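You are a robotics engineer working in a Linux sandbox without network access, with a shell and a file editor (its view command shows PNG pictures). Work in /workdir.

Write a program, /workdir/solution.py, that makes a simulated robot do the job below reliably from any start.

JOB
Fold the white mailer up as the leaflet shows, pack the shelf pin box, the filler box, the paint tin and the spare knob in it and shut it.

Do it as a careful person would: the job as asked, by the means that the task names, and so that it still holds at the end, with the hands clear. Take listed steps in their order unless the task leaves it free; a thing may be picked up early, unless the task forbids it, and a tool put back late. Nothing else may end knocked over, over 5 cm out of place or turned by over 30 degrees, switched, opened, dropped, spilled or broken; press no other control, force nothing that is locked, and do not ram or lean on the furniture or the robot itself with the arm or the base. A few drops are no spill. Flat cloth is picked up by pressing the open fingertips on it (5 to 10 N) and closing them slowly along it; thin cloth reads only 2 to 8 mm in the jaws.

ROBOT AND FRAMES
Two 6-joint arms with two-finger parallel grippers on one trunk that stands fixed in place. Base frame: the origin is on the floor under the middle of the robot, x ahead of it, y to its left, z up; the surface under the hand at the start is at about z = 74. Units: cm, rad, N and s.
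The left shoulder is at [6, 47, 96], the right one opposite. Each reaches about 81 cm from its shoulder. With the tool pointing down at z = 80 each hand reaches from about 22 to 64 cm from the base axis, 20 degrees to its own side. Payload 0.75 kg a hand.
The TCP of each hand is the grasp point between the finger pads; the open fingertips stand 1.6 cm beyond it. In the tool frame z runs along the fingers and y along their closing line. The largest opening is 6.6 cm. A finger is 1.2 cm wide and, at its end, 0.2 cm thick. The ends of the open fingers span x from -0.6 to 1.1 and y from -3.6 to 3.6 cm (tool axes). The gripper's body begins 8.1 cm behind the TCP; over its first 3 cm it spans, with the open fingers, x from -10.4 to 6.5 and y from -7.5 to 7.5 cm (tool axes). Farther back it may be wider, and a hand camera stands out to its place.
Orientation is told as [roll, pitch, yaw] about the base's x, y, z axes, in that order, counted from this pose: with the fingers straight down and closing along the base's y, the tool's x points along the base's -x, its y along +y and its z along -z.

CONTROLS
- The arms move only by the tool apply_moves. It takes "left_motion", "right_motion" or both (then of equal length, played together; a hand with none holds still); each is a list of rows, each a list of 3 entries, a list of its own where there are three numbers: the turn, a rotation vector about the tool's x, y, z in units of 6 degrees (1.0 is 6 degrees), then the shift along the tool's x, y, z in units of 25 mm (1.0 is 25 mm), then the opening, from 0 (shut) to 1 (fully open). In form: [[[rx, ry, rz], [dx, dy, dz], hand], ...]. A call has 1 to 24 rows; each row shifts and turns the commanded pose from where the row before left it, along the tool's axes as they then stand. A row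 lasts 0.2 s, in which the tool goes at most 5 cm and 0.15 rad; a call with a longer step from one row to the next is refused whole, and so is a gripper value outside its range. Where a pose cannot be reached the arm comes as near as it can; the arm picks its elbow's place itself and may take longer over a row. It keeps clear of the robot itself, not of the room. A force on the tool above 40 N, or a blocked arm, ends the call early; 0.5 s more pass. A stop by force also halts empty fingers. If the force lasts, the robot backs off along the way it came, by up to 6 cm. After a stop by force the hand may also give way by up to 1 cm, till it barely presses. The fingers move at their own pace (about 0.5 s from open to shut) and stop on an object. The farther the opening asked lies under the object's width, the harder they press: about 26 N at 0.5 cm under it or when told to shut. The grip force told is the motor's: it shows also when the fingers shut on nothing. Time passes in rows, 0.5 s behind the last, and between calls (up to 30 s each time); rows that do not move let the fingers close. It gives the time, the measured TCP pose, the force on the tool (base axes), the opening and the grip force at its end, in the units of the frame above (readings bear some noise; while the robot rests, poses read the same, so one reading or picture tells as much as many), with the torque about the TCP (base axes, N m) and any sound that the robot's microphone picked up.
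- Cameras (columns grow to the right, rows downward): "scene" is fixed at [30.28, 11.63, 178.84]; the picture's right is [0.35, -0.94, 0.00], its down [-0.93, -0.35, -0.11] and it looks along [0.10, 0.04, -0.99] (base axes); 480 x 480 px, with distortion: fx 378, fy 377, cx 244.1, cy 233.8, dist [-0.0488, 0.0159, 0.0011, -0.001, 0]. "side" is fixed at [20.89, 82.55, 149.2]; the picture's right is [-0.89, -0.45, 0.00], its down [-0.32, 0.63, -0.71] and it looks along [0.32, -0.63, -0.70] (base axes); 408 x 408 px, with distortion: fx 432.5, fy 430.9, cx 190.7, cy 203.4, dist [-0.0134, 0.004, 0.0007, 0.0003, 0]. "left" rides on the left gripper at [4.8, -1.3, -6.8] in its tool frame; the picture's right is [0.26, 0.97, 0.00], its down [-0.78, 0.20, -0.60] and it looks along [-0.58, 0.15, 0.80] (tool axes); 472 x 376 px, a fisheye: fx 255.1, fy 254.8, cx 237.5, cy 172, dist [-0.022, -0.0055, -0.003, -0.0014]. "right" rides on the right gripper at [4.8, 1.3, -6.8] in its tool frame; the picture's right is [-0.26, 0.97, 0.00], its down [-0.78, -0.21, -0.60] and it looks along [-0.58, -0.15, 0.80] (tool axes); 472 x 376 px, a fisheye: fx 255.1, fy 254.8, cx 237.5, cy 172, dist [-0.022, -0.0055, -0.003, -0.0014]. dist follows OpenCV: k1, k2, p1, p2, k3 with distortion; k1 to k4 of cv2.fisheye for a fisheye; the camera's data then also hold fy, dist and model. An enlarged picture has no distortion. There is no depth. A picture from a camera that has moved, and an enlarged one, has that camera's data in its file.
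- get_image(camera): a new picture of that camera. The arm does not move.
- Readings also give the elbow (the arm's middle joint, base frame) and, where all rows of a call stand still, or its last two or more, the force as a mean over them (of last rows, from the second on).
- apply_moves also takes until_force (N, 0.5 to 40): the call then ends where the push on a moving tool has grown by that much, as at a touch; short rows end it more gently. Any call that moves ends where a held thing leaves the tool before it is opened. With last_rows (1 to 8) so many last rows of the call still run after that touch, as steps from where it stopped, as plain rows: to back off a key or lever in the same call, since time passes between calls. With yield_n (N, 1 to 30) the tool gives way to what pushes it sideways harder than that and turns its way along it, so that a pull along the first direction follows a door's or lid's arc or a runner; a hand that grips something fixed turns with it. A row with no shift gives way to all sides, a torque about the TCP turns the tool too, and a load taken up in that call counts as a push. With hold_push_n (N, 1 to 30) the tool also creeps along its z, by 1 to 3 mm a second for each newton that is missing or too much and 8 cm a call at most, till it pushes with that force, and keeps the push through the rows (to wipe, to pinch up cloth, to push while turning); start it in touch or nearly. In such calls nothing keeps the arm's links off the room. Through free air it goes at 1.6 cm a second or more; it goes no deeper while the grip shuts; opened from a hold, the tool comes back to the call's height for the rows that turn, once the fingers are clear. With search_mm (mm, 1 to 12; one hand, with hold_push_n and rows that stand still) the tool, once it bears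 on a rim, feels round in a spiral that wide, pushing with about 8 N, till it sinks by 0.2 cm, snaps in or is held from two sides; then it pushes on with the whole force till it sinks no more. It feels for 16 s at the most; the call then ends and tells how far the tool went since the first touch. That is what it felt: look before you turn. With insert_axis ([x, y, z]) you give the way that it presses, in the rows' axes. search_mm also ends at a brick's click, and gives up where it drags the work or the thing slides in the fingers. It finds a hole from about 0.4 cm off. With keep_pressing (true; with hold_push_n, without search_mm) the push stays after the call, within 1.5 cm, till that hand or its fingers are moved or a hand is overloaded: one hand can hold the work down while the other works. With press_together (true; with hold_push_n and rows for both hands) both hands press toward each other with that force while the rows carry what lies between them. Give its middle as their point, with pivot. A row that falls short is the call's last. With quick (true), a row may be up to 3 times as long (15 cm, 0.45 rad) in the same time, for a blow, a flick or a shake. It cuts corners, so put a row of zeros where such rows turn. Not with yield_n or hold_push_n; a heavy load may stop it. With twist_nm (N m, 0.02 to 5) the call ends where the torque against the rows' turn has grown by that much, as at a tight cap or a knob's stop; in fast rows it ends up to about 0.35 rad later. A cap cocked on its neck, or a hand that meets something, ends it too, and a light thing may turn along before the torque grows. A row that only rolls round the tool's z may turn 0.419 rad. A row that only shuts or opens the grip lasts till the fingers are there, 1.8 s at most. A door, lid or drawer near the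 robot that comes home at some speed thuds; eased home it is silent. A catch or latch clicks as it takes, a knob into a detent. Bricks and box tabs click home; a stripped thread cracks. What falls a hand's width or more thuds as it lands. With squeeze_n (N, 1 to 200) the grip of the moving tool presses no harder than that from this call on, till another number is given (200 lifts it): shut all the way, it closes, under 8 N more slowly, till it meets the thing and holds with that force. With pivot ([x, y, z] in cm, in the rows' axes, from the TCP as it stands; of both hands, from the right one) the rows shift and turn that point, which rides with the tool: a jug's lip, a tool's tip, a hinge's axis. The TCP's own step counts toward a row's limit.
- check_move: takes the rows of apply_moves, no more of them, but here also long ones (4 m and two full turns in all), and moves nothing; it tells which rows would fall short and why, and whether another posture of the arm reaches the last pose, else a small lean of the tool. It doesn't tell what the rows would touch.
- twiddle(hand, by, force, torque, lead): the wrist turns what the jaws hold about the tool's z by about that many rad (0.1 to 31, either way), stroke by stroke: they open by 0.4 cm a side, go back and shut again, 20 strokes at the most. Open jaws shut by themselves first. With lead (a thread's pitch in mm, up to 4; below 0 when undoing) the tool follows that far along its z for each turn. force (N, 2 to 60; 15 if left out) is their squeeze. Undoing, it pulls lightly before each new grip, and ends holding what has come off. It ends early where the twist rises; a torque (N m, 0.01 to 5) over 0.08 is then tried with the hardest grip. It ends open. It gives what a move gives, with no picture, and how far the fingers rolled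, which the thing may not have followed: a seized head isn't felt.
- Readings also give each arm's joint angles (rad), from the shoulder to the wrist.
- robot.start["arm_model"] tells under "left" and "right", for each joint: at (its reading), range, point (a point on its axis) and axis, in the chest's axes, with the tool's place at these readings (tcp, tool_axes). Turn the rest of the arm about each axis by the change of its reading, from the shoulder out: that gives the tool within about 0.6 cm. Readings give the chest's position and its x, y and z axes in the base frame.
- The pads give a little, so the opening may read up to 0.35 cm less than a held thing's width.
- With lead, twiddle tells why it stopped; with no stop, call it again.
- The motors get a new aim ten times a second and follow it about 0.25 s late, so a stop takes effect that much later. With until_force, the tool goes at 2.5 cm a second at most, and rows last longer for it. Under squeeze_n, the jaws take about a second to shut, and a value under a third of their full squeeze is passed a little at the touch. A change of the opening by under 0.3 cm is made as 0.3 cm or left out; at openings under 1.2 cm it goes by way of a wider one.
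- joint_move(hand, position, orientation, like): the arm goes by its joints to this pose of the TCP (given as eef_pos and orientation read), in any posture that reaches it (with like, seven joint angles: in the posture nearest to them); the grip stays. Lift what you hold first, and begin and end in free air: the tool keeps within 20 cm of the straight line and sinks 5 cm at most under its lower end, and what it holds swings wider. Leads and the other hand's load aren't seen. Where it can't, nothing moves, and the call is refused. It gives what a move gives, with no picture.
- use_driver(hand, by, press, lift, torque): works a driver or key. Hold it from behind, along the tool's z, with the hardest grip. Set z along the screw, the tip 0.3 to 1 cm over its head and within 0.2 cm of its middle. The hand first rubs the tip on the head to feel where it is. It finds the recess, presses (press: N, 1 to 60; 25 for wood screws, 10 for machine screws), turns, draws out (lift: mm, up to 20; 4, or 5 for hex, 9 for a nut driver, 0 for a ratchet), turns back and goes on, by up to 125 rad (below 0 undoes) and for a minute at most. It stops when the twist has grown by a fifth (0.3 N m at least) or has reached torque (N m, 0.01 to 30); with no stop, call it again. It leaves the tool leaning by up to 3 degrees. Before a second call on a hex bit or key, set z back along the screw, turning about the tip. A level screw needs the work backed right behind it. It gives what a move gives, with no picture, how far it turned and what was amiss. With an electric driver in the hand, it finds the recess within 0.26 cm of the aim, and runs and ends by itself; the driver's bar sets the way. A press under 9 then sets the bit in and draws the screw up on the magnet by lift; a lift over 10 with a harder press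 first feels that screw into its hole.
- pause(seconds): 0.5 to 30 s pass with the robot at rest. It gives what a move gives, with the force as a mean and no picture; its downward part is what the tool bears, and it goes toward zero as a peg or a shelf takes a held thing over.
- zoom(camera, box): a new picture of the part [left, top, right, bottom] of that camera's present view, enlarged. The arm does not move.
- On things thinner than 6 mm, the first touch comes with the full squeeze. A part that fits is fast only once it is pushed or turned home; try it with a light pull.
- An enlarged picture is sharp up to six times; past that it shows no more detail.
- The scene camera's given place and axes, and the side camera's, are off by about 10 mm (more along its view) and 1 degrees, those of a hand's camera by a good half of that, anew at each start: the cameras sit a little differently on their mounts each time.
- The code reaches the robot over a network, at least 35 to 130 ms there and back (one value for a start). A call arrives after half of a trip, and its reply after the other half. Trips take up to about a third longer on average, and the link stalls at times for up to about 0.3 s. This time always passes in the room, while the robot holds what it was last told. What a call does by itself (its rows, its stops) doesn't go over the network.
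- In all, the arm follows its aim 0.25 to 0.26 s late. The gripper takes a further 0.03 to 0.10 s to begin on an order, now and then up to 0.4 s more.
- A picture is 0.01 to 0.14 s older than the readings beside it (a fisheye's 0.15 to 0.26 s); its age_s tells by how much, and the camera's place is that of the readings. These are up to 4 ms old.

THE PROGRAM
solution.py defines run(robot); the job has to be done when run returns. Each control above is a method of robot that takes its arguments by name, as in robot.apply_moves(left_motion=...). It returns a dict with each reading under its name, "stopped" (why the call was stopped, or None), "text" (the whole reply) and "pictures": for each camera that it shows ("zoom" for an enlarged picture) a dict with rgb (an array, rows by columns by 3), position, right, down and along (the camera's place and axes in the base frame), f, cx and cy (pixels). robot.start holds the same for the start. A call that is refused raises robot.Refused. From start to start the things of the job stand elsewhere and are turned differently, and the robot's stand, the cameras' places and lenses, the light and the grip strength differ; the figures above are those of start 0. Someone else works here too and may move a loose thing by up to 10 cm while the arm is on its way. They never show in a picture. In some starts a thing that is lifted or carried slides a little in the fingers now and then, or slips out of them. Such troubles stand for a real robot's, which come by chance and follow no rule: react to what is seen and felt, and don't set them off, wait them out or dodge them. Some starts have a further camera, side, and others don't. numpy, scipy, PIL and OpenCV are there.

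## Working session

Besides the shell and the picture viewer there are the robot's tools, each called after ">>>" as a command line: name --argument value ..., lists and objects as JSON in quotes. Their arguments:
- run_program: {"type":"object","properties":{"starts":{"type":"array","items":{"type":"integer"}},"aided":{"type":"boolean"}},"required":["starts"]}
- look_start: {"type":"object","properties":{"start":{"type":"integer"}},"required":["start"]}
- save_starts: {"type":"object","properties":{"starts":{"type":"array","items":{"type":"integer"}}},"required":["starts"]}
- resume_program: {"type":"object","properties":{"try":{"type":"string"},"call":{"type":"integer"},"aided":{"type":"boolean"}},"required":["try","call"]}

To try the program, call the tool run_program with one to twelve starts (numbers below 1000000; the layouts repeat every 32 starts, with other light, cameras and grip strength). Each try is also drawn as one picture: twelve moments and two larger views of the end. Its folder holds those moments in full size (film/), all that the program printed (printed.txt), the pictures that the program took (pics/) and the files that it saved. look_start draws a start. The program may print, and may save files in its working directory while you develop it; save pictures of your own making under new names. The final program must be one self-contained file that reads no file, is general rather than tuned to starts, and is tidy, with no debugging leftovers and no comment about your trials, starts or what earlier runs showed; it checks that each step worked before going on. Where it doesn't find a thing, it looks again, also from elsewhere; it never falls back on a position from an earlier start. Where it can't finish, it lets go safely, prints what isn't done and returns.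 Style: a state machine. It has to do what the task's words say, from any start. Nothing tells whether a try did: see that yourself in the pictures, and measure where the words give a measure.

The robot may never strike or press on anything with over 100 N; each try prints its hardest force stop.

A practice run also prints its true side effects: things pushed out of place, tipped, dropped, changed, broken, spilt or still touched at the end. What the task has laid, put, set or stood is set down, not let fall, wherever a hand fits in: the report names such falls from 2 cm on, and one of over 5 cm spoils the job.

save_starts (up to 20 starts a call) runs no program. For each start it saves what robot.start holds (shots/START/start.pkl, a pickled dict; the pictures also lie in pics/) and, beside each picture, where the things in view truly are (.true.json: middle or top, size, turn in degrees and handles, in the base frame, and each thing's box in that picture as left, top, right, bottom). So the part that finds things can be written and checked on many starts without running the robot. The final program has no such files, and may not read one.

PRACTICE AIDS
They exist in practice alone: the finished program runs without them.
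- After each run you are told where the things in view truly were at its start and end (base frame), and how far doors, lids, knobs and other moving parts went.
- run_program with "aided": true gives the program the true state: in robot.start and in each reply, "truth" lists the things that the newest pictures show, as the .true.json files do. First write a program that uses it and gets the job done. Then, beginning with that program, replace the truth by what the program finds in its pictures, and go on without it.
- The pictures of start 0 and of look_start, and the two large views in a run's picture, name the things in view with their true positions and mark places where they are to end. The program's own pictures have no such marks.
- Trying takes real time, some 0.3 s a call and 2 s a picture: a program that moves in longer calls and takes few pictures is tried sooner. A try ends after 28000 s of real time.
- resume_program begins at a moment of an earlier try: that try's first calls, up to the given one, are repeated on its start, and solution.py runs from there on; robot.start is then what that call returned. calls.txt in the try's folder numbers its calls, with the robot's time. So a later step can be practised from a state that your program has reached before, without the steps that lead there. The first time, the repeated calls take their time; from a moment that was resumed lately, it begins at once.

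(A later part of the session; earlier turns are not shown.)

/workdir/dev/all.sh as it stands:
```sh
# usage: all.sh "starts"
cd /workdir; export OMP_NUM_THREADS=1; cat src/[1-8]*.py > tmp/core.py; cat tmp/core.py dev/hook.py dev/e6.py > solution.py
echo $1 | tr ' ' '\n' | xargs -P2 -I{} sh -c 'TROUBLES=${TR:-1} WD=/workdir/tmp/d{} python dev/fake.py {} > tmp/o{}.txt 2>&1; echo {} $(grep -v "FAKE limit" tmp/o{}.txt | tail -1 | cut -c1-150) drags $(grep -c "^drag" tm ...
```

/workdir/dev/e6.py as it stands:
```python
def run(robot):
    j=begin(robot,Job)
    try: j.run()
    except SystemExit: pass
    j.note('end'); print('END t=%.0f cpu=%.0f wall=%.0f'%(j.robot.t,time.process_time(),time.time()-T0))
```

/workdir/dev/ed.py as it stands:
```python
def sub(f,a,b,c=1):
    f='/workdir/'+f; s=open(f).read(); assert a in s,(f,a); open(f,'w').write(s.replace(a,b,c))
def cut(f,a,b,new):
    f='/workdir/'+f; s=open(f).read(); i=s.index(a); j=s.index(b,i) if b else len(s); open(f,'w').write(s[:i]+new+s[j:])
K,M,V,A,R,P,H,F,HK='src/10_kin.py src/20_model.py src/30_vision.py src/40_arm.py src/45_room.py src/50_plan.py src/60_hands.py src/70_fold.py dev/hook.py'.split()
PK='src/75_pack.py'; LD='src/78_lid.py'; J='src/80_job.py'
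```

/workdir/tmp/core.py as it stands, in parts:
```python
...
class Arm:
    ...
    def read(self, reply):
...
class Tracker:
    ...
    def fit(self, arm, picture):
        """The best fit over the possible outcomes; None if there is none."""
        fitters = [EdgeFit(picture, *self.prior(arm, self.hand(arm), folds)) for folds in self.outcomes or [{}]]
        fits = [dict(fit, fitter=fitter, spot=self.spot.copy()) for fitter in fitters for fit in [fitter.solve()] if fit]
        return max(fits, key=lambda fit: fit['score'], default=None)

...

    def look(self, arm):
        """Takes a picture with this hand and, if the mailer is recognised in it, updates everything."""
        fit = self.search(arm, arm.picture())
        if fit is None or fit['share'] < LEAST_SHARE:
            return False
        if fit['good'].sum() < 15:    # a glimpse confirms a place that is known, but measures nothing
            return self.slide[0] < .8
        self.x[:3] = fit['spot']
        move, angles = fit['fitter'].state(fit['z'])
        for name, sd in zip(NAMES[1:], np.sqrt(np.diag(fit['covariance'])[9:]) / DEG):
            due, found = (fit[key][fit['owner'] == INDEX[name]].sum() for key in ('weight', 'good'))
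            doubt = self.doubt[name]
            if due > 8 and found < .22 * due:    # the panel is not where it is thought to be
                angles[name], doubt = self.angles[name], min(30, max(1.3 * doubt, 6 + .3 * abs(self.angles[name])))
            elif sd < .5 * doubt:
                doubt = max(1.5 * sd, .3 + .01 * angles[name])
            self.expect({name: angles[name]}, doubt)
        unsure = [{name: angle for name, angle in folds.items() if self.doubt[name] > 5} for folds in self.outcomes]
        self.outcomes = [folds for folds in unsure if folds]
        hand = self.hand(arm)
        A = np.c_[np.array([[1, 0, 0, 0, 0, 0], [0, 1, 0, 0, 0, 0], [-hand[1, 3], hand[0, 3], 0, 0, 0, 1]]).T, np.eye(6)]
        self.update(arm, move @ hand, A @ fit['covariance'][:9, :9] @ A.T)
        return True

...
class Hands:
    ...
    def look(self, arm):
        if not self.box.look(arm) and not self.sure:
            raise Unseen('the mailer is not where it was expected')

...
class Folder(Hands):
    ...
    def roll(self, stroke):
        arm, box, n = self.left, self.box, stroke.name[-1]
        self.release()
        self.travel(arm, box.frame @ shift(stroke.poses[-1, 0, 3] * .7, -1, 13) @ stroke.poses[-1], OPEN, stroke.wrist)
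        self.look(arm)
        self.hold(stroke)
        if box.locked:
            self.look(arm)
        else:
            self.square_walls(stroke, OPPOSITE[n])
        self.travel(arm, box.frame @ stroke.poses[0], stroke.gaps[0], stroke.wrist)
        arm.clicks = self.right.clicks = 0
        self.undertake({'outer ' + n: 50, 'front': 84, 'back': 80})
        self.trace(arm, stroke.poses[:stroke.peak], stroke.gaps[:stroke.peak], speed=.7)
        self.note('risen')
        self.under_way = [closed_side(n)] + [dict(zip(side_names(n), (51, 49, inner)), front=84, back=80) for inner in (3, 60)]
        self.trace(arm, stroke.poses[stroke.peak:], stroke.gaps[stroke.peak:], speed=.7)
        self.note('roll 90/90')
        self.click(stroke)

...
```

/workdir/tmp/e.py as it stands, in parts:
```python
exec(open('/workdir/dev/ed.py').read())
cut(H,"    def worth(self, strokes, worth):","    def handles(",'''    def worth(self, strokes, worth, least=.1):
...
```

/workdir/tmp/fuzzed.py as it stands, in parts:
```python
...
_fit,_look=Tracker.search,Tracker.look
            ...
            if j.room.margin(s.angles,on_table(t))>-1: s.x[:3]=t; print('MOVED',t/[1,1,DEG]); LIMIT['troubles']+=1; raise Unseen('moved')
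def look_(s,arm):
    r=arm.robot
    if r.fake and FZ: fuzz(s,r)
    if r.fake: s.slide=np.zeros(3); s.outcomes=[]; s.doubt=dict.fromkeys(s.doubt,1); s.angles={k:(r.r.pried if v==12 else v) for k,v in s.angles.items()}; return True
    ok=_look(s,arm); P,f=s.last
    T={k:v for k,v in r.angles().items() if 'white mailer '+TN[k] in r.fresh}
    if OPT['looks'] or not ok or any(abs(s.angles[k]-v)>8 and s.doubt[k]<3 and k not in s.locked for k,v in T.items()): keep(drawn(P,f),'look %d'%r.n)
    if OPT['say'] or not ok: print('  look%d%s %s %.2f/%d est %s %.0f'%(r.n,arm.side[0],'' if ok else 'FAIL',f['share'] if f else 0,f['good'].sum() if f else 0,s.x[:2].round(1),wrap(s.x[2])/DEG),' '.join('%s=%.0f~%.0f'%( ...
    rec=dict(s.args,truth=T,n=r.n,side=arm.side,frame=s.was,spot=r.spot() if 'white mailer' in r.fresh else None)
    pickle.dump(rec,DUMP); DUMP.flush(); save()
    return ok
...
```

```bash
cd /workdir && sed -n 1,184p src/40_arm.py
```

```text
# ---------------------------------------------------------------- driving an arm

STIFFNESS = np.array([43, 265, 227, 35, 100, 35])
BACKLASH = -np.array([.15, .07, .15, .3, .17, .38]) * DEG


class Trouble(Exception):
    """A step went wrong in a way that calls for letting go and looking again."""


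class Unseen(Trouble):
    """A picture does not show the mailer as it was expected."""


def servo_lag(q, heading):
    """How far the joints rest from their command, by weight and by friction against their last heading."""
    hand = (spin(1, q[1] + q[2]) @ spin(2, q[3]) @ spin(1, q[4]))[0, 2]
    elbow = np.sin(q[1] + q[2]) + .35 * hand
    shoulder = elbow + 1.3 * np.sin(q[1] + CRANK)
    weight = np.array([0, 11.5 * shoulder, 16 * elbow - 4.5, 0, 4 * hand, 0])
    return 1e-3 * (weight - heading * np.array([5.2, 2 + 5.7 * shoulder, 6.5, 2, 1, 4]))


class Arm:
    """Moves one arm by joint aims, leading the command by what the soft joints lag."""

    def __init__(self, robot, side):
        self.robot, self.side = robot, side
        self.offset = np.zeros(6)    # the joints' true angles less their readings
        self.trim = np.zeros(6)      # what the last picture showed beyond that
        self.bias = np.zeros(6)      # the lag that the model misses
        self.heading = np.zeros(6)
        self.push = 0.               # downward force, in N
        self.leaning = False         # keeps the big joints' friction lead as it is
        self.gripping = False
        self.seen = False
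        self.adrift = False          # a stop has left the command only roughly known
        self.partner = None
        self.clicks = 0
        self.read(robot.start)
        self.grip = min(self.gap, OPEN)
        self.mount = self.sample = None

    def read(self, reply):
        R = Rotation.from_euler('xyz', reply[self.side + '_orientation']).as_matrix() @ DOWN
        self.reading = pose(R, reply[self.side + '_eef_pos'] + R @ TIP)
        self.wrist = 1 if reply[self.side + '_joint angles'][5] > 0 else -1
        self.q = inverse(self.side, self.reading, self.wrist)
        self.gap = reply[self.side + '_opening']
        self.force, self.torque = (np.array(reply[self.side + name]) for name in ('_wrist_force', '_torque'))
        self.clicks += ''.join(re.findall(r'heard:.*', reply.get('text', ''))).count('click')

    def swing(self, q):
        """Goes by the joints, which also gives the arm a known command."""
        T = forward(self.side, q)
        angles = Rotation.from_matrix(T[:3, :3] @ DOWN).as_euler('xyz')
        reply = self.robot.joint_move(hand=self.side, position=apply(T, [-TIP])[0].tolist(), orientation=angles.tolist(),
                                      like=np.insert(q * JOINT_SENSE[self.side], 2, 0).tolist())
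        self.read(reply)
        self.command, self.aim, self.heading, self.bias, self.adrift = T, self.q.copy(), np.zeros(6), np.zeros(6), False
        if reply['stopped']:
            self.halted(reply)
            raise Trouble(reply['stopped'])

    def halted(self, reply):
        """A stop sets the commands of both arms to where the hands are."""
        self.partner.read({**reply, 'text': ''})
        for arm in (self, self.partner):
            arm.command, arm.adrift = arm.reading, True

    def relax(self):
        self.push, self.leaning, self.gripping = 0., False, False

    def resync(self):
        self.swing(inverse(self.side, shift(z=1) @ self.reading, self.wrist))

    def cross(self, q, gap):
        """Goes to joint angles through free air, swinging where the wrist passes its straight position."""
        if q[4] * self.aim[4] < 0:
            near, far = (self.aim + (q - self.aim) * np.clip((s * STRAIGHT * self.wrist - self.aim[4]) / (q[4] - self.aim[4]), 0, 1)
                         for s in (1, -1))
            self.follow([near], gap, speed=4.5, turn=.14)
            self.swing(far)
        self.follow([q], gap, speed=4.5, turn=.14)

    def links(self):
        return self.q + BACKLASH * self.heading

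    def pose(self):
        """Where the hand truly is, as well as is known."""
        return nudged(forward(self.side, self.links() + self.offset), self.trim)

    def aimed_pose(self):
        return nudged(forward(self.side, self.aim + self.offset), self.trim)

    def aim_for(self, T, wrist=None):
        return inverse(self.side, nudged(T, -self.trim), wrist or self.wrist) - self.offset

    def learn_lag(self):
        self.bias += wrap(self.links() - self.aim)

    def settle(self, within=.35):
        """Makes up for what the hand, in free air, has come to rest off its aim."""
        if np.linalg.norm(gap_between(self.pose(), self.aimed_pose())[:3]) > within:
            self.learn_lag()
            self.follow([self.aim] * 2)

    def level(self):
        """Rocks the pressing hand until both of its open fingers bear."""
        step, last = .9 * DEG, 0
        for _ in range(9):
            T = self.aimed_pose()
            axis = unit(np.cross(T[:3, 1], EZ))
            twist = self.torque @ axis
            step, last = step / (1 + (twist * last < 0)), twist
            aim = self.aim_for(about(T[:3, 3], axis * step * np.sign(twist)) @ T)
            if abs(twist) < .25 or joint_room(aim) < -.12:
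                break
            self.follow([aim] * 2)

    def commanded(self, q, last):
        step = q - last
        step[:3] *= not self.leaning
        self.heading = np.clip(self.heading + step / .001, -1, 1)
        lead = -BACKLASH * self.heading - servo_lag(q, self.heading) - self.bias
        return forward(self.side, q + lead - tip_jacobian(self.side, q)[2] * self.push / 100 / STIFFNESS)

    def follow(self, aims, gaps=None, push=None, speed=2., turn=.1, **options):
        """Goes through joint aims, at most speed (cm) and turn (rad) a row, with these jaw gaps and pushes."""
        gaps = np.broadcast_to(self.grip if gaps is None else gaps, len(aims))
        pushes = np.broadcast_to(self.push if push is None else push, len(aims))
        if joint_room(np.array(aims)).min() < -.17:
            raise Trouble('a pose is out of reach')
        targets = []
        for q, gap, self.push in zip(aims, gaps, pushes):
            q0, gap0 = self.aim, self.grip
            way = forward(self.side, np.linspace(q0, q, 9))
            steps = np.array([gap_between(a, b) for a, b in zip(way, way[1:])])
            n = int(8 * max(np.linalg.norm(steps[:, :3], axis=1).max() / speed,
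                            np.linalg.norm(steps[:, 3:], axis=1).max() / turn)) + 1
            for f in (np.arange(n) + 1) / n:
                target = self.commanded(q0 + f * (q - q0), self.aim)
                self.aim, self.grip = q0 + f * (q - q0), gap0 + f * (gap - gap0)
                targets.append((target, self.grip))
        self.play(targets, options)

    def play(self, targets, options):
        """Sends commanded poses and gaps as rows; it goes on after card has left fingers that were not to hold it."""
        while targets:
            rows, done, command = [], [], self.command
            for k, (target, gap) in enumerate(targets):
                way = between(command, target, 4.6, .145)
                if len(rows) + len(way) > 24:
                    break
                for T in way:
                    step = shift(*TIP) @ inv(command) @ T @ shift(*-TIP)
                    rows.append([(rotvec(step[:3, :3]) / (6 * DEG)).tolist(), (step[:3, 3] / 2.5).tolist(),
                                 float(np.clip(gap / OPEN, 0, 1))])
                    command = T
                    done.append(k + 1)
            reply = self.robot.apply_moves(**{self.side + '_motion': rows}, **options)
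            self.read(reply)
            self.command, why, row = command, reply['stopped'], len(rows)
            if why:
                self.halted(reply)
                if self.gripping or 'left the tool' not in why:
                    self.relax()
                    self.aim = self.links()
                    raise Trouble(why)
                if self.partner.push:
                    self.partner.follow([self.partner.aim] * 2)
                row = min(row, int(next(iter(re.findall(r'row (\d+)', why)), row)))
            targets = targets[max(done[row - 1] - bool(why), 1):]

    def trace(self, poses, gaps=None, **options):
        """Goes through poses in the base frame."""
        self.follow(self.aim_for(np.array(poses)), gaps, **options)

    def line(self, T, gap=None, **options):
        way = between(self.aimed_pose(), T, options.get('speed', 2.) * .95, options.get('turn', .1) * .95)
        self.trace(way, np.linspace(self.grip, self.grip if gap is None else gap, len(way) + 1)[1:], **options)
```

```bash
cd /workdir && python - <<'E'
exec(open('/workdir/dev/ed.py').read())
sub(A,'''    def look(self, arm):
        """Takes a picture with this hand and, if the mailer is recognised in it, updates everything."""''','''    def look(self, arm, level=True):
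        """Takes a picture with this hand and, if the mailer is recognised in it, updates everything."""''')
sub(A,"""        if fit['good'].sum() < 15:    # a glimpse confirms a place that is known, but measures nothing""","""        if fit['good'].sum() < 15 or not level:    # a glimpse or a tipped mailer confirms a known place, but measures nothing""")
sub(H,"""    def look(self, arm):
        if not self.box.look(arm) and not self.sure:""","""    def look(self, arm, level=True):
        if not self.box.look(arm, level) and not self.sure:""")
sub(F,"""        if box.locked:
            self.look(arm)
        else:""","""        if box.locked:
            self.look(arm, level=False)
        else:""")
sub(HK,"def look_(s,arm):","def look_(s,arm,*a):")
sub(HK,"ok=_look(s,arm);","ok=_look(s,arm,*a);")
E
for s in 36 47 48 53; do echo == $s; grep -B5 -A8 "Trouble while folding the tuck" runs/067_start$s/log.txt | cut -c1-170; done; echo; grep -B12 -A6 "Trouble while turning" runs/067_start47/log.txt | cut -c1-170
```

```text
== 36
STATE fold_wings t=1028 n=586 cpu=55 wall=1390
STATE fold_tuck t=1028 n=586 cpu=55 wall=1390
drag by front to [ 46.  12. 140.]
 stroke front {} w1 m0.15
  look593l FAIL 0.36/14 est [39.9  8.2] 70 L=-6~2 TRUE [39.3, 8.3, 74.1] 67 wL=94 wR=90?
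Trouble while folding the tuck flap: the mailer is not where it was expected
   at look < reach < reach_ < pinch < drag < drag_ < bring Unseen
  trouble@594 gap 4.05 Fz 0 TRUE [39.3, 8.3, 74.1] 67 wL=94 wR=90?
STATE fold_tuck t=1047 n=594 cpu=56 wall=1411
  look600l  0.66/120 est [40.   8.3] 68  TRUE [39.3, 8.3, 74.1] 67 wL=94 wR=90
drag by front to [ 46.  14. 140.]
 stroke front {} w1 m0.15
  look604l FAIL 0.40/11 est [40.   8.3] 68  TRUE [39.3, 8.3, 74.1] 67 wL=94 wR=90?
  look611l  0.55/31 est [46.  14.3] 140 L=-4~2 TRUE [45.6, 14.0, 74.1] 140 wL=94 wR=90?
== 47
STATE fold_tuck t=1235 n=703 cpu=69 wall=1609
drag by front to [ 46.  14. 140.]
 stroke front {} w1 m0.39
  look710l  0.55/44 est [38.  11.6] 70  TRUE [37.6, 11.6, 74.1] 69 wL=91? wR=93
  look717l FAIL 0.45/25 est [45.6 14. ] 139  TRUE [45.2, 13.9, 74.1] 140 wL=91? wR=93
Trouble while folding the tuck flap: the mailer is not where it was expected
   at look < drag < drag_ < bring < choose < fold_tuck < step Unseen
  trouble@718 gap 4.00 Fz -5 TRUE [45.2, 13.9, 74.1] 140 wL=91? wR=93
STATE fold_tuck t=1264 n=718 cpu=71 wall=1643
  look724l  0.61/154 est [45.5 14. ] 140  TRUE [45.2, 13.9, 74.1] 140 wL=91 wR=93
 stroke tuck {'L': -2, 'T': 62} w1 m0.36
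  look728l  0.61/104 est [45.6 14.1] 140  TRUE [45.2, 13.9, 74.1] 140 wL=91 wR=93
  pinched@731 gap 0.21 Fz -0 TRUE [45.2, 13.9, 74.2] 139 wL=91 wR=93
  peak@734 gap 0.21 Fz 11 TRUE [45.0, 13.7, 74.4] 139 tilt 3 T=104 wL=91 wR=93
== 48
STATE fold_tuck t=1134 n=665 cpu=76 wall=1522
drag by front to [ 46.  14. 140.]
 stroke front {} w1 m0.22
  look672l  0.56/24 est [38.7  9.2] 67 L=-4~2 wL=100~2 TRUE [38.5, 9.7, 74.1] 67 T=10? wL=96 wR=94?
  look679l FAIL 0.49/26 est [46.  14.2] 140 L=-4~2 wL=100~2 TRUE [45.4, 14.7, 74.1] 141 T=10? wL=96 wR=94?
Trouble while folding the tuck flap: the mailer is not where it was expected
   at look < drag < drag_ < bring < choose < fold_tuck < step Unseen
  trouble@680 gap 4.00 Fz -4 TRUE [45.4, 14.7, 74.1] 141 T=10? wL=96 wR=94?
STATE fold_tuck t=1164 n=680 cpu=78 wall=1558
  look686l  0.68/128 est [46.3 14.7] 141 L=-2~2 TRUE [45.4, 14.7, 74.1] 141 T=10 wL=96 wR=94
 stroke tuck {'L': -2, 'T': 62} w1 m0.36
  look690l  0.60/88 est [46.2 14.8] 140  TRUE [45.4, 14.7, 74.1] 141 T=10 wL=96 wR=94
  pinched@693 gap 0.16 Fz 0 TRUE [45.4, 14.7, 74.1] 140 T=9 wL=96 wR=94
  peak@696 gap 0.20 Fz 14 TRUE [45.3, 14.5, 74.4] 140 tilt 3 L=7 T=98 wL=96 wR=94
== 53
STATE fold_wings t=1128 n=649 cpu=70 wall=1501
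STATE fold_tuck t=1128 n=649 cpu=70 wall=1501
drag by front to [ 46.  12. 140.]
 stroke front {} w1 m0.13
  look656l FAIL 0.15/10 est [40.4  8.3] 71 L=-6~2 TRUE [39.3, 9.2, 74.1] 64 wL=91 wR=94?
Trouble while folding the tuck flap: the mailer is not where it was expected
   at look < reach < reach_ < pinch < drag < drag_ < bring Unseen
  trouble@657 gap 4.02 Fz 1 TRUE [39.3, 9.2, 74.1] 64 wL=91 wR=94?
STATE fold_tuck t=1142 n=657 cpu=72 wall=1518
  look663l  0.64/140 est [39.7  8.5] 64 L=-5~2 TRUE [39.3, 9.2, 74.1] 64 wL=91 wR=94
drag by front to [ 46.  12. 140.]
 stroke front {} w1 m0.25
  look666l  0.57/40 est [39.6  8.5] 63 L=-5~2 TRUE [39.3, 9.2, 74.1] 64 wL=91? wR=94
  look673l  0.60/38 est [45.1 12.3] 139 L=-5~2 TRUE [44.9, 12.5, 74.1] 140 wL=91? wR=94

 stroke back ear R {'beR': 88, 'B': 64} w1 m0.32
  look306r  0.76/183 est [38.  22.2] 79  TRUE [37.9, 22.2, 74.1] 79 F=73? B=67? feL=90 beL=89 feR=6?
  held@309 gap 6.58 Fz 20 TRUE [37.9, 22.2, 74.2] 79 F=73? B=67? feL=90 beL=89 feR=6?
  look311l  0.83/53 est [38.  22.3] 79  TRUE [37.9, 22.2, 74.2] 79 F=73? B=67? feL=90 beL=89 feR=6?
  peak@314 gap 0.00 Fz -4 TRUE [37.9, 22.2, 74.2] 79 F=73? B=67 feL=90? beL=89? feR=6 beR=158
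  look318l  0.71/186 est [38.1 22.3] 79  TRUE [37.9, 22.2, 74.2] 79 F=73 B=67? feL=90 beL=89 feR=6 beR=92
STATE turn_ears t=558 n=318 cpu=33 wall=717
drag by front to [36. 22. 80.]
 stroke front {} w1 m0.37
  look324l  0.70/56 est [38.1 22.2] 79  TRUE [37.9, 22.2, 74.2] 79 F=73 B=67 feL=90 beL=89 feR=6 beR=92
  look331l  0.71/63 est [36.1 21.8] 80  TRUE [36.0, 21.9, 74.1] 80 F=71 B=68 feL=90 beL=89 feR=6 beR=92
 stroke front ear R {'feR': 88, 'F': 68} w1 m0.34
Trouble while turning the ears in: no free way for the left hand
   at travel < reach < reach_ < sweep < turn_ears < step Trouble
  trouble@332 gap 4.00 Fz -5 TRUE [36.0, 21.9, 74.1] 80 F=71 B=68 feL=90 beL=89 feR=6 beR=92
STATE turn_ears t=577 n=332 cpu=39 wall=746
  look338l  0.77/243 est [36.2 22.1] 81  TRUE [36.0, 21.9, 74.1] 80 F=71 B=68 feL=90 beL=89 feR=6? beR=92
 stroke front ear R {'feR': 88, 'F': 67} w1 m0.32
  look343r  0.80/196 est [36.1 22. ] 81  TRUE [36.0, 21.9, 74.1] 80 F=71? B=68? feL=90 beL=89 feR=6 beR=92?
```

```bash
cd /workdir && sed -n 221,364p src/60_hands.py; sed -n 411,438p src/60_hands.py
```

```text
            near, outline = apply(inv(poses[i]), things), arm_outline('right', inverse('right', poses[i]), OPEN)
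            if (margins[i] > spare / 20 and body_distance('right', near).min() > .5 + spare / 2
                    and (stroke.holds[i, 2, 3] > 3 or finger_distance(near, OPEN).min() > .8 + spare / 2)
                    and self.keeps_from(self.left, stroke, frame, outline) > 2 + spare):
                return stroke.holds[i]
        return None

    def is_free(self, arm, stroke, frame, spare=0.):
        q = inverse(arm.side, frame @ stroke.poses[stroke.keys], stroke.wrist)
        return (self.keeps_from(arm, stroke, frame, self.room.points) > 1.5 + spare
                and all(arm_distance(arm.side, q[i], apply(frame, card(stroke.shapes[k]))) > 1 + spare
                        for i, k in enumerate(stroke.keys))
                and (stroke.holds is None or self.best_hold(stroke, frame, spare) is not None))

    def possible(self, strokes, frame, least, spare=0.):
        """The strokes that the left arm can make with the mailer in this frame, the best first."""
        arm = self.left
        margins = [self.margin(arm, stroke, frame) for stroke in strokes]
        order = np.argsort([self.rng.uniform(0, .15 * self.setbacks) - min(m, .4) - .15 * (stroke.wrist == arm.wrist)
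                            for m, stroke in zip(margins, strokes)])
        return (strokes[i] for i in order if margins[i] > least and self.is_free(arm, strokes[i], frame, spare))

    def fitting(self, strokes):
        strokes = [stroke for stroke in strokes if stroke.clearance('left') > .1]
        if not strokes:
            raise Trouble('the hand does not fit in')
        return strokes + [stroke.other_wrist() for stroke in strokes]

    def worth(self, strokes, worth, least=.1):
        """Lowers each spot's worth to how well the left arm could make one of the strokes there; under the least it is 0."""
        worth = worth.copy()
        if strokes[0].holds is not None:
            good = worth > least
            worth[good] = np.minimum(worth[good], self.hold_margins(strokes[0].holds, SPOT_FRAMES[good])[1].max(-1))
        good = worth > least
        frames, best = SPOT_FRAMES[good], np.full(good.sum(), -1.)
        for stroke in strokes:
            hopeful = np.flatnonzero(best < worth[good])
            for T in stroke.poses[[len(stroke.poses) * 2 // 3, 0]]:
                hopeful = hopeful[reach_margin('left', frames[hopeful, None] @ T, stroke.wrist) > np.maximum(best[hopeful], least)]
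            best[hopeful] = np.maximum(best[hopeful], self.margin(self.left, stroke, frames[hopeful]))
        worth[good] = np.minimum(worth[good], best)
        return worth * (worth > least)

    def suitable(self, strokes):
        """Each free spot's worth for one of the strokes; where few suit, tighter ones count too."""
        margins = self.room.margin(self.box.angles, SPOT_FRAMES)
        for room, least in ((0, .1), (0, .05), (-1.1, .05), (-2.1, .05), (-3.1, .03))[min(2 * self.setbacks, 4):]:
            worth = self.worth(strokes, .35 * (margins > room), least)
            if (worth > 0).sum() > 8:
                break
        return worth

    def choose(self, strokes, later=tuple, modest=False):
        """The best of the strokes; first the mailer is dragged round, if need be, to where the later ones also suit."""
        strokes = self.fitting(strokes)
        for least, spare in [(.08, 0), (.02, -.5), (.02, -.5), (0, -1), (-.03, -1)][modest or self.setbacks > 1:]:
            for stroke in self.possible(strokes, self.box.frame, least, spare):
                return stroke
            if least >= 0:
                worth = self.suitable(strokes)
                thens = [self.worth(self.fitting(group), worth) for group in later()]
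                self.bring(strokes, worth, sum(np.where(then > 0, 50 * (.35 - then), 35) for then in thens))
        raise Trouble('no place is found for the mailer')

    def handles(self, angles, least=-.05):
        """The best pinches by which the mailer can be dragged from where it lies; a wing or a tight fit is the last resort."""
        options = [('wing ' + n, (sx * 10, 17), slanted(sx, 1, slant), 0) for n, sx in SIGN.items() for slant in (80, 55)
                   if angles['back'] > 60 and angles['wing ' + n] < 10]
        if angles['front'] > RAISED:
            ways = [(3, -9.5, 45)] if angles['tuck'] > 40 else [(2.4, -8.8, 0), (3.5, -8.8, 35)]
            options += [('front', (sx * x, y), slanted(sx, -1, slant), max(angles['front'], 50)) for sx in (-1, 1) for x, y, slant in ways]
        for wall, sy in (('front', -1), ('back', 1)):
            for n, sx in SIGN.items():
                ear = wall + ' ear ' + n
                if angles['front'] < 60 and max(angles[ear], angles[wall]) > RAISED:
                    options += [(ear, (sx * 11.3, sy * 8.5), slanted(sx, sy, slant), max(angles[ear], 52 * (angles[wall] < 30)))
                                for slant in (90, 60, 40)]
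        options += [('front ear ' + n, (sx * x, -8.9), slanted(-sx, -1, slant), 90)
                    for n, sx in SIGN.items() if angles['inner ' + n] > 78 for x, slant in ((12, 15), (12.35, 28), (13.1, 40))]
        strokes = [pinch_stroke(angles, name, grip, [{name: angle}], 5.8 if angle > angles[name] + 10 else 4)
                   for name, tip, toward, angle in options for grip in both_ways(on_panel(name, tip, toward))]
        for stroke in strokes:
            stroke.ease = stroke.clearance('left')
        strokes = [way for stroke in strokes if stroke.ease > .8 - .5 * (angles['tuck'] > 40) for way in (stroke, stroke.other_wrist())]
        strokes = list(self.possible(strokes, self.box.frame, least))
        return ([stroke for stroke in strokes if 'wing' not in stroke.name and stroke.ease > .8] or strokes)[:5]

    def bring(self, strokes, worth, penalty=0):
        """Drags the mailer to a spot of high worth and low penalty for the strokes, or as near to one as a single grip allows."""
        arm, start = self.left, spot_cell(self.box.spot)
        stands = self.room.margin(self.box.angles, SPOT_FRAMES)
        price = 1 + 2 * np.clip(1.5 - stands, 0, 9) ** 2
        penalty = penalty + np.where(worth > 0, 60 * (.35 - worth), np.inf) + 2 * price
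        tightest = min(stands[start] - 1, stands[np.isfinite(penalty)].min(initial=0) - .5)
        plans = []
        for handle in self.handles(self.box.angles):
            usable = (self.margin(arm, handle, SPOT_FRAMES) > .03) & (stands > tightest)
            held = inverse(arm.side, SPOT_FRAMES @ handle.poses[1], handle.wrist)
            plans.append((handle, *spread_from(start, np.where(usable, price, np.inf), held)))
        if not plans:
            raise Trouble('the mailer offers no grip')
        totals = np.array([total + penalty + 40 * self.fumbles[handle.name] for handle, total, _ in plans])
        for spare, k in itertools.product((.7, 0, -.4), np.argsort(totals, axis=None)[:300]):
            i, *cell = np.unravel_index(k, totals.shape)
            if np.isfinite(totals.flat[k]) and any(self.possible(strokes, SPOT_FRAMES[tuple(cell)], min(.1, worth[tuple(cell)] - .01), spare)):
                return self.drag(plans[i][0], plans[i][2], tuple(cell), start)
        goals = SPOTS[np.isfinite(penalty)]
        if not len(goals):
            raise Trouble('no place is found for the mailer')
        far = abs(wrap(SPOTS[0, 0, :, 2, None] - goals[:, 2])).min(1)
        price = price + self.rng.uniform(0, 20 * self.setbacks, price.shape)
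        price[start] = np.inf
        totals = np.array([total + 200 * far + 2 * price for _, total, _ in plans])
        if np.isinf(totals.min()):
            raise Trouble('the mailer cannot be brought into reach')
        i, *cell = np.unravel_index(totals.argmin(), totals.shape)
        self.drag(plans[i][0], plans[i][2], tuple(cell), start)

    def drag(self, handle, back, cell, start):
        arm, spots = self.left, []
        while cell != start:
            spots.insert(0, SPOTS[cell])
            i, j, k = np.subtract(cell, back[cell])
            cell = (i, j, k % SPOTS.shape[2])
        self.fumbles[handle.name] += 1
        self.pinch(arm, handle)
        self.fumbles[handle.name] = 0
        spots = np.array([self.box.spot] + (spots or [SPOTS[start]]))
        spots[:, 2] = np.unwrap(spots[:, 2])
        for _ in range(2):
            spots[1:-1] = (spots[:-2] + 2 * spots[1:-1] + spots[2:]) / 4
        held = inv(self.box.frame) @ arm.aimed_pose()
        try:
            arm.trace(shift(z=self.box.x[3] + .1) @ on_table(spots[1:]) @ held, speed=2.2)
        finally:
            now = arm.pose() @ inv(held)
            self.box.disturb(1, 3, [now[0, 3], now[1, 3], np.arctan2(now[1, 0], now[0, 0])])
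        self.let_go(arm, handle.gaps[0])
        self.box.expect({handle.name: max(self.box.angles[handle.name], sprung_back(handle.shapes[-1][handle.name]))}, 4)
        self.look(arm)

    # holding and pinching

    def release(self):
        if self.holding:
            self.lift_hold()
            self.park(self.right)

    def reach(self, arm, stroke):
        """Goes to where a stroke begins and takes a close look there."""
        if self.holding and (stroke.holds is None or self.keeps_from(arm, stroke, self.box.frame, self.right.outline()) < 1.5):
            self.release()
        if not self.holding:
            self.make_room(arm)
        self.travel(arm, self.box.frame @ stroke.poses[0], stroke.gaps[0], stroke.wrist)
        if stroke.holds is not None and not self.holding:
            self.hold(stroke)
        self.box.disturb(.3, 1)
        self.look(arm)
        if stroke.rest:
            self.undertake(stroke.rest)

    def pinch(self, arm, stroke):
        self.reach(arm, stroke)
        self.trace(arm, stroke.poses[:2], speed=1.3)
        arm.jaws(0, 26, 6)
        self.box.disturb(.5, 3)
        if not .08 < arm.gap < 1.3:
            raise Trouble('the card is not between the fingers')
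        arm.gripping = True
```

```bash
cd /workdir && cat src/78_lid.py src/80_job.py; cat dev/final.py
```

```text
# ---------------------------------------------------------------- the lid

TUCKED = 68    # a lid that stays down so far has its tuck behind the front wall


class Closer(Packer):

    def tuck_strokes(self, angles):
        lid, tuck = angles['lid'], angles['tuck']
        grips = [on_panel('tuck', (slant / 16, 24.2), slanted(1, 1, slant)) for slant in (0, -15, 15, -30, 30)]
        return self.bend_strokes(angles, 'tuck', grips, ['lid', 'tuck'], [(lid, tuck), (-9, 109)], [(lid, 66)], (lid, 62), 5)

    def crease_strokes(self, angles, n):
        """Breaks a wing's stiff crease in a pinch, which also keeps the mailer from turning under the holding hand."""
        wing, sx = 'wing ' + n, SIGN[n]
        grips = [on_panel(wing, (sx * (11 - slant / 60), 17.2 + slant / 110), slanted(sx, 1, slant)) for slant in (0, 15, 30, 45)]
        return self.bend_strokes(angles, wing, grips, [wing], [(angles[wing],), (62,)], [(34,)], (33,), 4.5, holds=self.holds(angles, n))

    def wing_strokes(self, angles, n, top=161):
        """Pushes a wing round by its foot, where the lid gives least, until it lies almost on the lid."""
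        wing, sx = 'wing ' + n, SIGN[n]
        path = through([wing, 'lid'], [(angles[wing], angles['lid']), (angles[wing] + 20, angles['lid'] + 5), (top, angles['lid'] - 5)], 9)
        shapes, turned = [{**angles, **step} for step in path], np.array([step[wing] for step in path])
        ways = [(first, last, roll) for first, last in (((45, 30), (50, -35)), ((60, 20), (55, -25))) for roll in (-90, -45, 0, 45, 90)]
        return [push_stroke(wing, (sx * 11.5, 16), shapes, turning(first, last, roll, sx, turned / top),
                            max((turned < 80).sum() - 1, 0), rest={wing: sprung_back(top - 5), 'lid': angles['lid']},
                            holds=self.holds(angles, n))
                for first, last, roll in ways]

    def fork(self, shape):
        """The lean, the gap and the place of the front finger of a hand that has the lid and its tuck between its fingertips."""
        moves = placed(shape)
        front, back = apply(moves[INDEX['tuck']], [(0, 25, 0)])[0], apply(moves[INDEX['lid']], [(0, 17.9, 0)])[0]
        slope = np.arctan2(front[2] - back[2], back[1] - front[1])
        lean = min(slope, 25 * DEG)
        return lean, min(OPEN, np.linalg.norm(back - front) + slope - lean), front

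    def shut_strokes(self, angles):
        """Curls the tuck in and brings it down behind the front wall; then the back finger alone presses the lid home."""
        lid = angles['lid']
        path = through(['lid', 'tuck'], [(lid, angles['tuck']), (np.clip(lid, 12, 48), 100), (np.clip(lid, 22, 48), 124), (75, 124)], 4)
        shapes = [{**angles, **step} for step in path]
        steps = [self.fork(shape) for shape in shapes]
        press = [(75, steps[-1][0] / DEG, steps[-1][1]), (75, -12, 4.4), (75, -2, OPEN), (90, 0, OPEN)]
        if lid > TUCKED:
            shapes, steps, press = [], [], [(65, 0, OPEN), (90, 0, OPEN)]
        pauses = [3, len(steps) // 2, len(steps) - 4, len(steps) + 1] if steps else []
        for step in through(['lid', 'lean', 'gap'], press, 4)[1:]:
            shapes.append({**angles, 'lid': step['lid'], 'tuck': 90 + (90 - step['lid']) * .65})
            back = apply(placed(shapes[-1])[INDEX['lid']], [(0, 17.9, 0)])[0]
            steps.append((step['lean'] * DEG, step['gap'], back - spin(0, -step['lean'] * DEG)[:, 1] * step['gap']))
        strokes = []
        for aside, flip in itertools.product(np.array([0, -20, 20]) * DEG, (np.eye(4), FLIP)):
            poses = [pose(spin(0, -lean), front) @ pose(spin(1, aside) @ DOWN, (0, gap / 2, .5 * abs(aside))) @ flip for lean, gap, front in steps]
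            strokes.append(Stroke([poses[0] @ shift(z=-4), *poses], [OPEN] + [step[1] for step in steps], [angles] + shapes,
                                  ('lid', 'tuck', 'front'), pauses=pauses))
        return strokes

    def shut(self, stroke):
        """Tells whether the finger went all the way down with the lid, and the lid is seen to stay there."""
        arm = self.left
        self.reach(arm, stroke)
        self.undertake({'lid': 90, 'tuck': 88}, {'lid': 78, 'tuck': 99}, {'lid': 48, 'tuck': 58})
        for part in np.split(np.arange(len(stroke.poses)), stroke.pauses):
            arm.settle()
            self.trace(arm, stroke.poses[part], stroke.gaps[part], speed=.7, squeeze_n=8)
            self.note('shut %.0f/%.0f' % (stroke.shapes[part[-1]]['lid'], stroke.shapes[part[-1]]['tuck']))
        arm.follow([arm.aim] * 4, push=np.linspace(.25, 1, 4) * np.clip(26 - arm.force[2], 4, 18))
        self.note('pressed')
        home = self.box.hand(arm)[2, 3] < stroke.poses[-1, 2, 3] + .95
        arm.push = 0.
        arm.line(shift(z=8) @ arm.aimed_pose())
        self.check(arm, 6, hidden=['tuck'])
        return home and self.box.angles['lid'] > 85 and self.box.doubt['lid'] < 5


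# ---------------------------------------------------------------- the job

class GiveUp(Exception):
    """A part of the job has been tried often enough."""


class Job(Closer):
    """The state machine. A state makes one stroke at a time, and names the next state once its part is seen to be done."""

    PARTS = {'prepare': 'getting ready', 'find': 'finding the mailer', 'stand_walls': 'standing the front and back walls up',
             'turn_ears': 'turning the ears in', 'close_sides': 'closing the sides', 'pack_things': 'packing the things',
             'fold_wings': "folding the lid's wings", 'fold_tuck': 'folding the tuck flap', 'shut_lid': 'shutting the lid'}

    def __init__(self, robot):
        super().__init__(robot)
        self.state, self.upset = 'prepare', None
        self.tries = collections.Counter()
        self.folded = set()

    def attempt(self, what, most):
        self.tries[what] += 1
        if self.tries[what] > most:
            raise GiveUp('too many tries (%s)' % what)

    def unfolded(self, names, least, most_tries):
        """The first of these creases that has not yet been seen at the least angle; late tries are judged more mildly."""
        for name in names:
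            late = self.tries[name] >= most_tries - 1
            if self.box.angles[name] > least - 6 * late and (late or self.box.doubt[name] < 7.5):
                self.folded.add(name)
            if name not in self.folded:
                self.attempt(name, most_tries)
                return name
        return None

    def sprung(self, names, least):
        """Those of the creases that are now under the least angle, and so have to be folded again."""
        sprung = {name for name in names if self.box.angles[name] < least}
        self.folded -= sprung
        return sprung

    def sides(self):
        """The mailer's sides, that toward the left arm first."""
        return 'RL' if np.sin(self.box.spot[2]) > 0 else 'LR'

    # the states

    def prepare(self):
        for arm in self.arms.values():
            arm.calibrate()
        return 'find'

    def find(self):
        self.survey(np.array([46, 28]), 32 + 10 * self.setbacks, np.arange(-180, 180, 5) * DEG)
        return 'stand_walls'

    def stand_walls(self):
        angles, wall = self.box.angles, self.unfolded(['front', 'back'], 73, 13)
        if wall is None:
            return 'turn_ears'
        ears = [wall + ' ear ' + n for n in SIGN]
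        ear = max(ears, key=angles.get)
        strokes = self.wall_strokes(angles, wall, ear[-1])
        if angles[wall] > 30:
            self.bend(self.choose(strokes))
        elif angles[ear] > RAISED and (self.handles(angles) or any(self.possible(self.fitting(strokes), self.box.frame, .08))):
            self.bend(self.choose(strokes, lambda: [self.wall_strokes({**angles, wall: 38, ear: 31}, wall, ear[-1])]))
        else:
            self.pry(self.best_pry(ears))
        return 'stand_walls'

    def turn_ears(self):
        angles = self.box.angles
        ear = self.unfolded([wall + ' ear ' + n for n in self.sides() for wall in ('back', 'front')], 73, 5)
        if ear is None:
            return 'close_sides'
        n = ear[-1]

        def later():
            groups = [self.ear_strokes({**angles, ear: 88}, 'front', n)] if ear.startswith('back') else []
            if 'front ear ' + OPPOSITE[n] in self.folded:
                groups += [self.tilt_strokes({**angles, **dict.fromkeys(EARS, 88)}, side) for side in SIGN]
            return groups
        self.sweep(self.choose(self.ear_strokes(angles, PANELS[ear].parent, n), later))
        return 'turn_ears'

    def close_sides(self):
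        angles = self.box.angles
        n = next((n for n in self.sides() if 'outer ' + n not in self.box.locked), None)
        if n is None:
            return 'pack_things'
        outer, top, inner = (angles[name] for name in side_names(n))
        if outer > 80 and top + inner > 150:
            self.box.lock(closed_side(n))
            return 'close_sides'
        if self.sprung(EARS, 62):
            return 'turn_ears'
        self.sprung(['outer ' + n], 15)
        flat = self.unfolded(['outer ' + n, 'outer ' + OPPOSITE[n]], 15, 5)
        if flat:
            self.bend(self.choose(self.tilt_strokes(angles, flat[-1]), lambda: [self.tilt_strokes(angles, OPPOSITE[flat[-1]])]), 0)
        else:
            self.attempt('side ' + n, 5)
            self.roll(self.choose((self.reroll_strokes if top > 25 else self.roll_strokes)(angles, n)))
        return 'close_sides'

    def pack_things(self):
        item = next((item for item in self.items if not item.packed), None)
        if item is None:
            return 'fold_wings'
        self.attempt(item.name, 16)
        self.pack(item)
        return 'pack_things'

    def fold_wings(self):
        angles, wing = self.box.angles, self.unfolded(['wing ' + n for n in self.sides()], 88, 5)
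        if wing is None:
            return 'fold_tuck'
        if angles[wing] < 15:
            self.bend(self.choose(self.crease_strokes(angles, wing[-1]), lambda: [self.wing_strokes({**angles, wing: 33}, wing[-1])]), 0)
            return 'fold_wings'
        ready = {**angles, wing: 95}
        last = 'wing ' + OPPOSITE[wing[-1]] in self.folded
        self.sweep(self.choose(self.wing_strokes(angles, wing[-1], 161 if angles[wing] < 70 else 170),
                               lambda: [self.tuck_strokes(ready), self.shut_strokes({**ready, 'tuck': 60})] if last else []))
        return 'fold_wings'

    def fold_tuck(self):
        angles = self.box.angles
        if not self.unfolded(['tuck'], 42, 5):
            return 'shut_lid'
        shuts = self.shut_strokes({**angles, 'tuck': 60})
        self.choose(shuts, lambda: [self.tuck_strokes(angles)])    # a folded tuck leaves little room to drag the mailer by
        self.bend(self.choose(self.tuck_strokes(angles), lambda: [shuts], modest=True), 5)
        return 'fold_tuck'

    def shut_lid(self):
        if self.box.angles['lid'] < 30 and self.sprung(['wing L', 'wing R'], 76):
            return 'fold_wings'
        self.attempt('lid', 6)
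        return None if self.shut(self.choose(self.shut_strokes(self.box.angles), modest=True)) else 'shut_lid'

    # trouble

    def let_all_go(self):
        if self.carried:
            self.put_back()
        for arm in self.arms.values():
            if arm.reading[2, 3] < TABLE + 16 or arm.gripping:
                self.back_off(arm)

    def recover(self):
        """Frees the hands and finds the mailer and its folds anew, if need be with the scene camera."""
        box, was = self.box, self.box.spot.copy()
        self.let_all_go()
        if self.room is None or self.setbacks > 2:
            for arm in self.arms.values():
                self.park(arm)
        if self.room is not None:
            self.make_room(self.left)
            try:
                self.check(self.left, 18, 3, 10)
            except Trouble:
                self.park(self.left)
                self.survey(box.spot, 22, box.spot[2] + np.arange(-60, 61, 5) * DEG * min(self.setbacks, 3))
        self.sure = isinstance(self.upset, Unseen) and np.linalg.norm((box.spot - was) * [1, 1, 15]) < 1.2
        self.upset = None

    def step(self):
        try:
            if self.upset:
                self.recover()
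            self.state = getattr(self, self.state)()
            self.setbacks, self.sure = 0, False
        except (Trouble, ValueError, self.robot.Refused) as trouble:
            print('Trouble while %s: %s' % (self.PARTS[self.state], trouble))
            self.upset, self.setbacks = trouble, self.setbacks + 1
            self.attempt(self.PARTS[self.state], 9)

    def run(self):
        try:
            while self.state:
                self.step()
            print('The mailer is folded, packed and shut.')
        except GiveUp as why:
            parts = list(self.PARTS)
            print('Giving up after %s. Not done: %s.' % (why, '; '.join(self.PARTS[part] for part in parts[parts.index(self.state):])))
        for last_step in [self.let_all_go] * bool(self.state) + [lambda: self.make_room(self.right), lambda: self.make_room(self.left)]:
            try:
                last_step()
            except (Trouble, self.robot.Refused) as trouble:
                print('While drawing the hands back:', trouble)


def run(robot):
    Job(robot).run()
import glob,re,subprocess
s=''.join(open(f).read() for f in sorted(glob.glob('/workdir/src/[1-8]*.py')))
s=''.join(l for l in s.splitlines(True) if not re.match(r"\s*(self\.note\(|print\('    miss)",l))
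a="self.size, self.frame, self.last, self.error = size, frame, frame[:3, 3], error"; assert a in s
s=s.replace(a,"self.size, self.frame, self.last = size, frame, frame[:3, 3]")
compile(s,'solution.py','exec'); open('/workdir/solution.py','w').write(s); open('/workdir/tmp/final.py','w').write(s)
print(len(s.splitlines()),'lines; longest',max(map(len,s.splitlines())),'; note' ,s.count('.note('))
```

```bash
cd /workdir && sh dev/all.sh "2 9" && python dev/final.py && cp solution.py keep/solution_068.py; cat tmp/fz1.txt
```

```text
2 FAKE ok 473 calls 618.2000000000036 drags 8 END t=618 cpu=23 wall=25
9 FAKE ok 503 calls 703.600000000023 drags 9 END t=704 cpu=24 wall=26
2515 lines; longest 157 ; note 0
179 drags 8 1 standing the front and back walls up: the mailer offers no grip 1 at bring < choose < stand_walls < step Trouble 1 END t=624 cpu=20 wall=27
252 drags 10 1 closing the sides: no free way for the right hand 1 at travel < hold < roll < close_sides < step Trouble 1 folding the lid's wings: no free way for the left hand 1 at travel < reach < reach_ < pinch < bend < fold_wings < step Trouble 1 END t=647 cpu=26 wall=36
```

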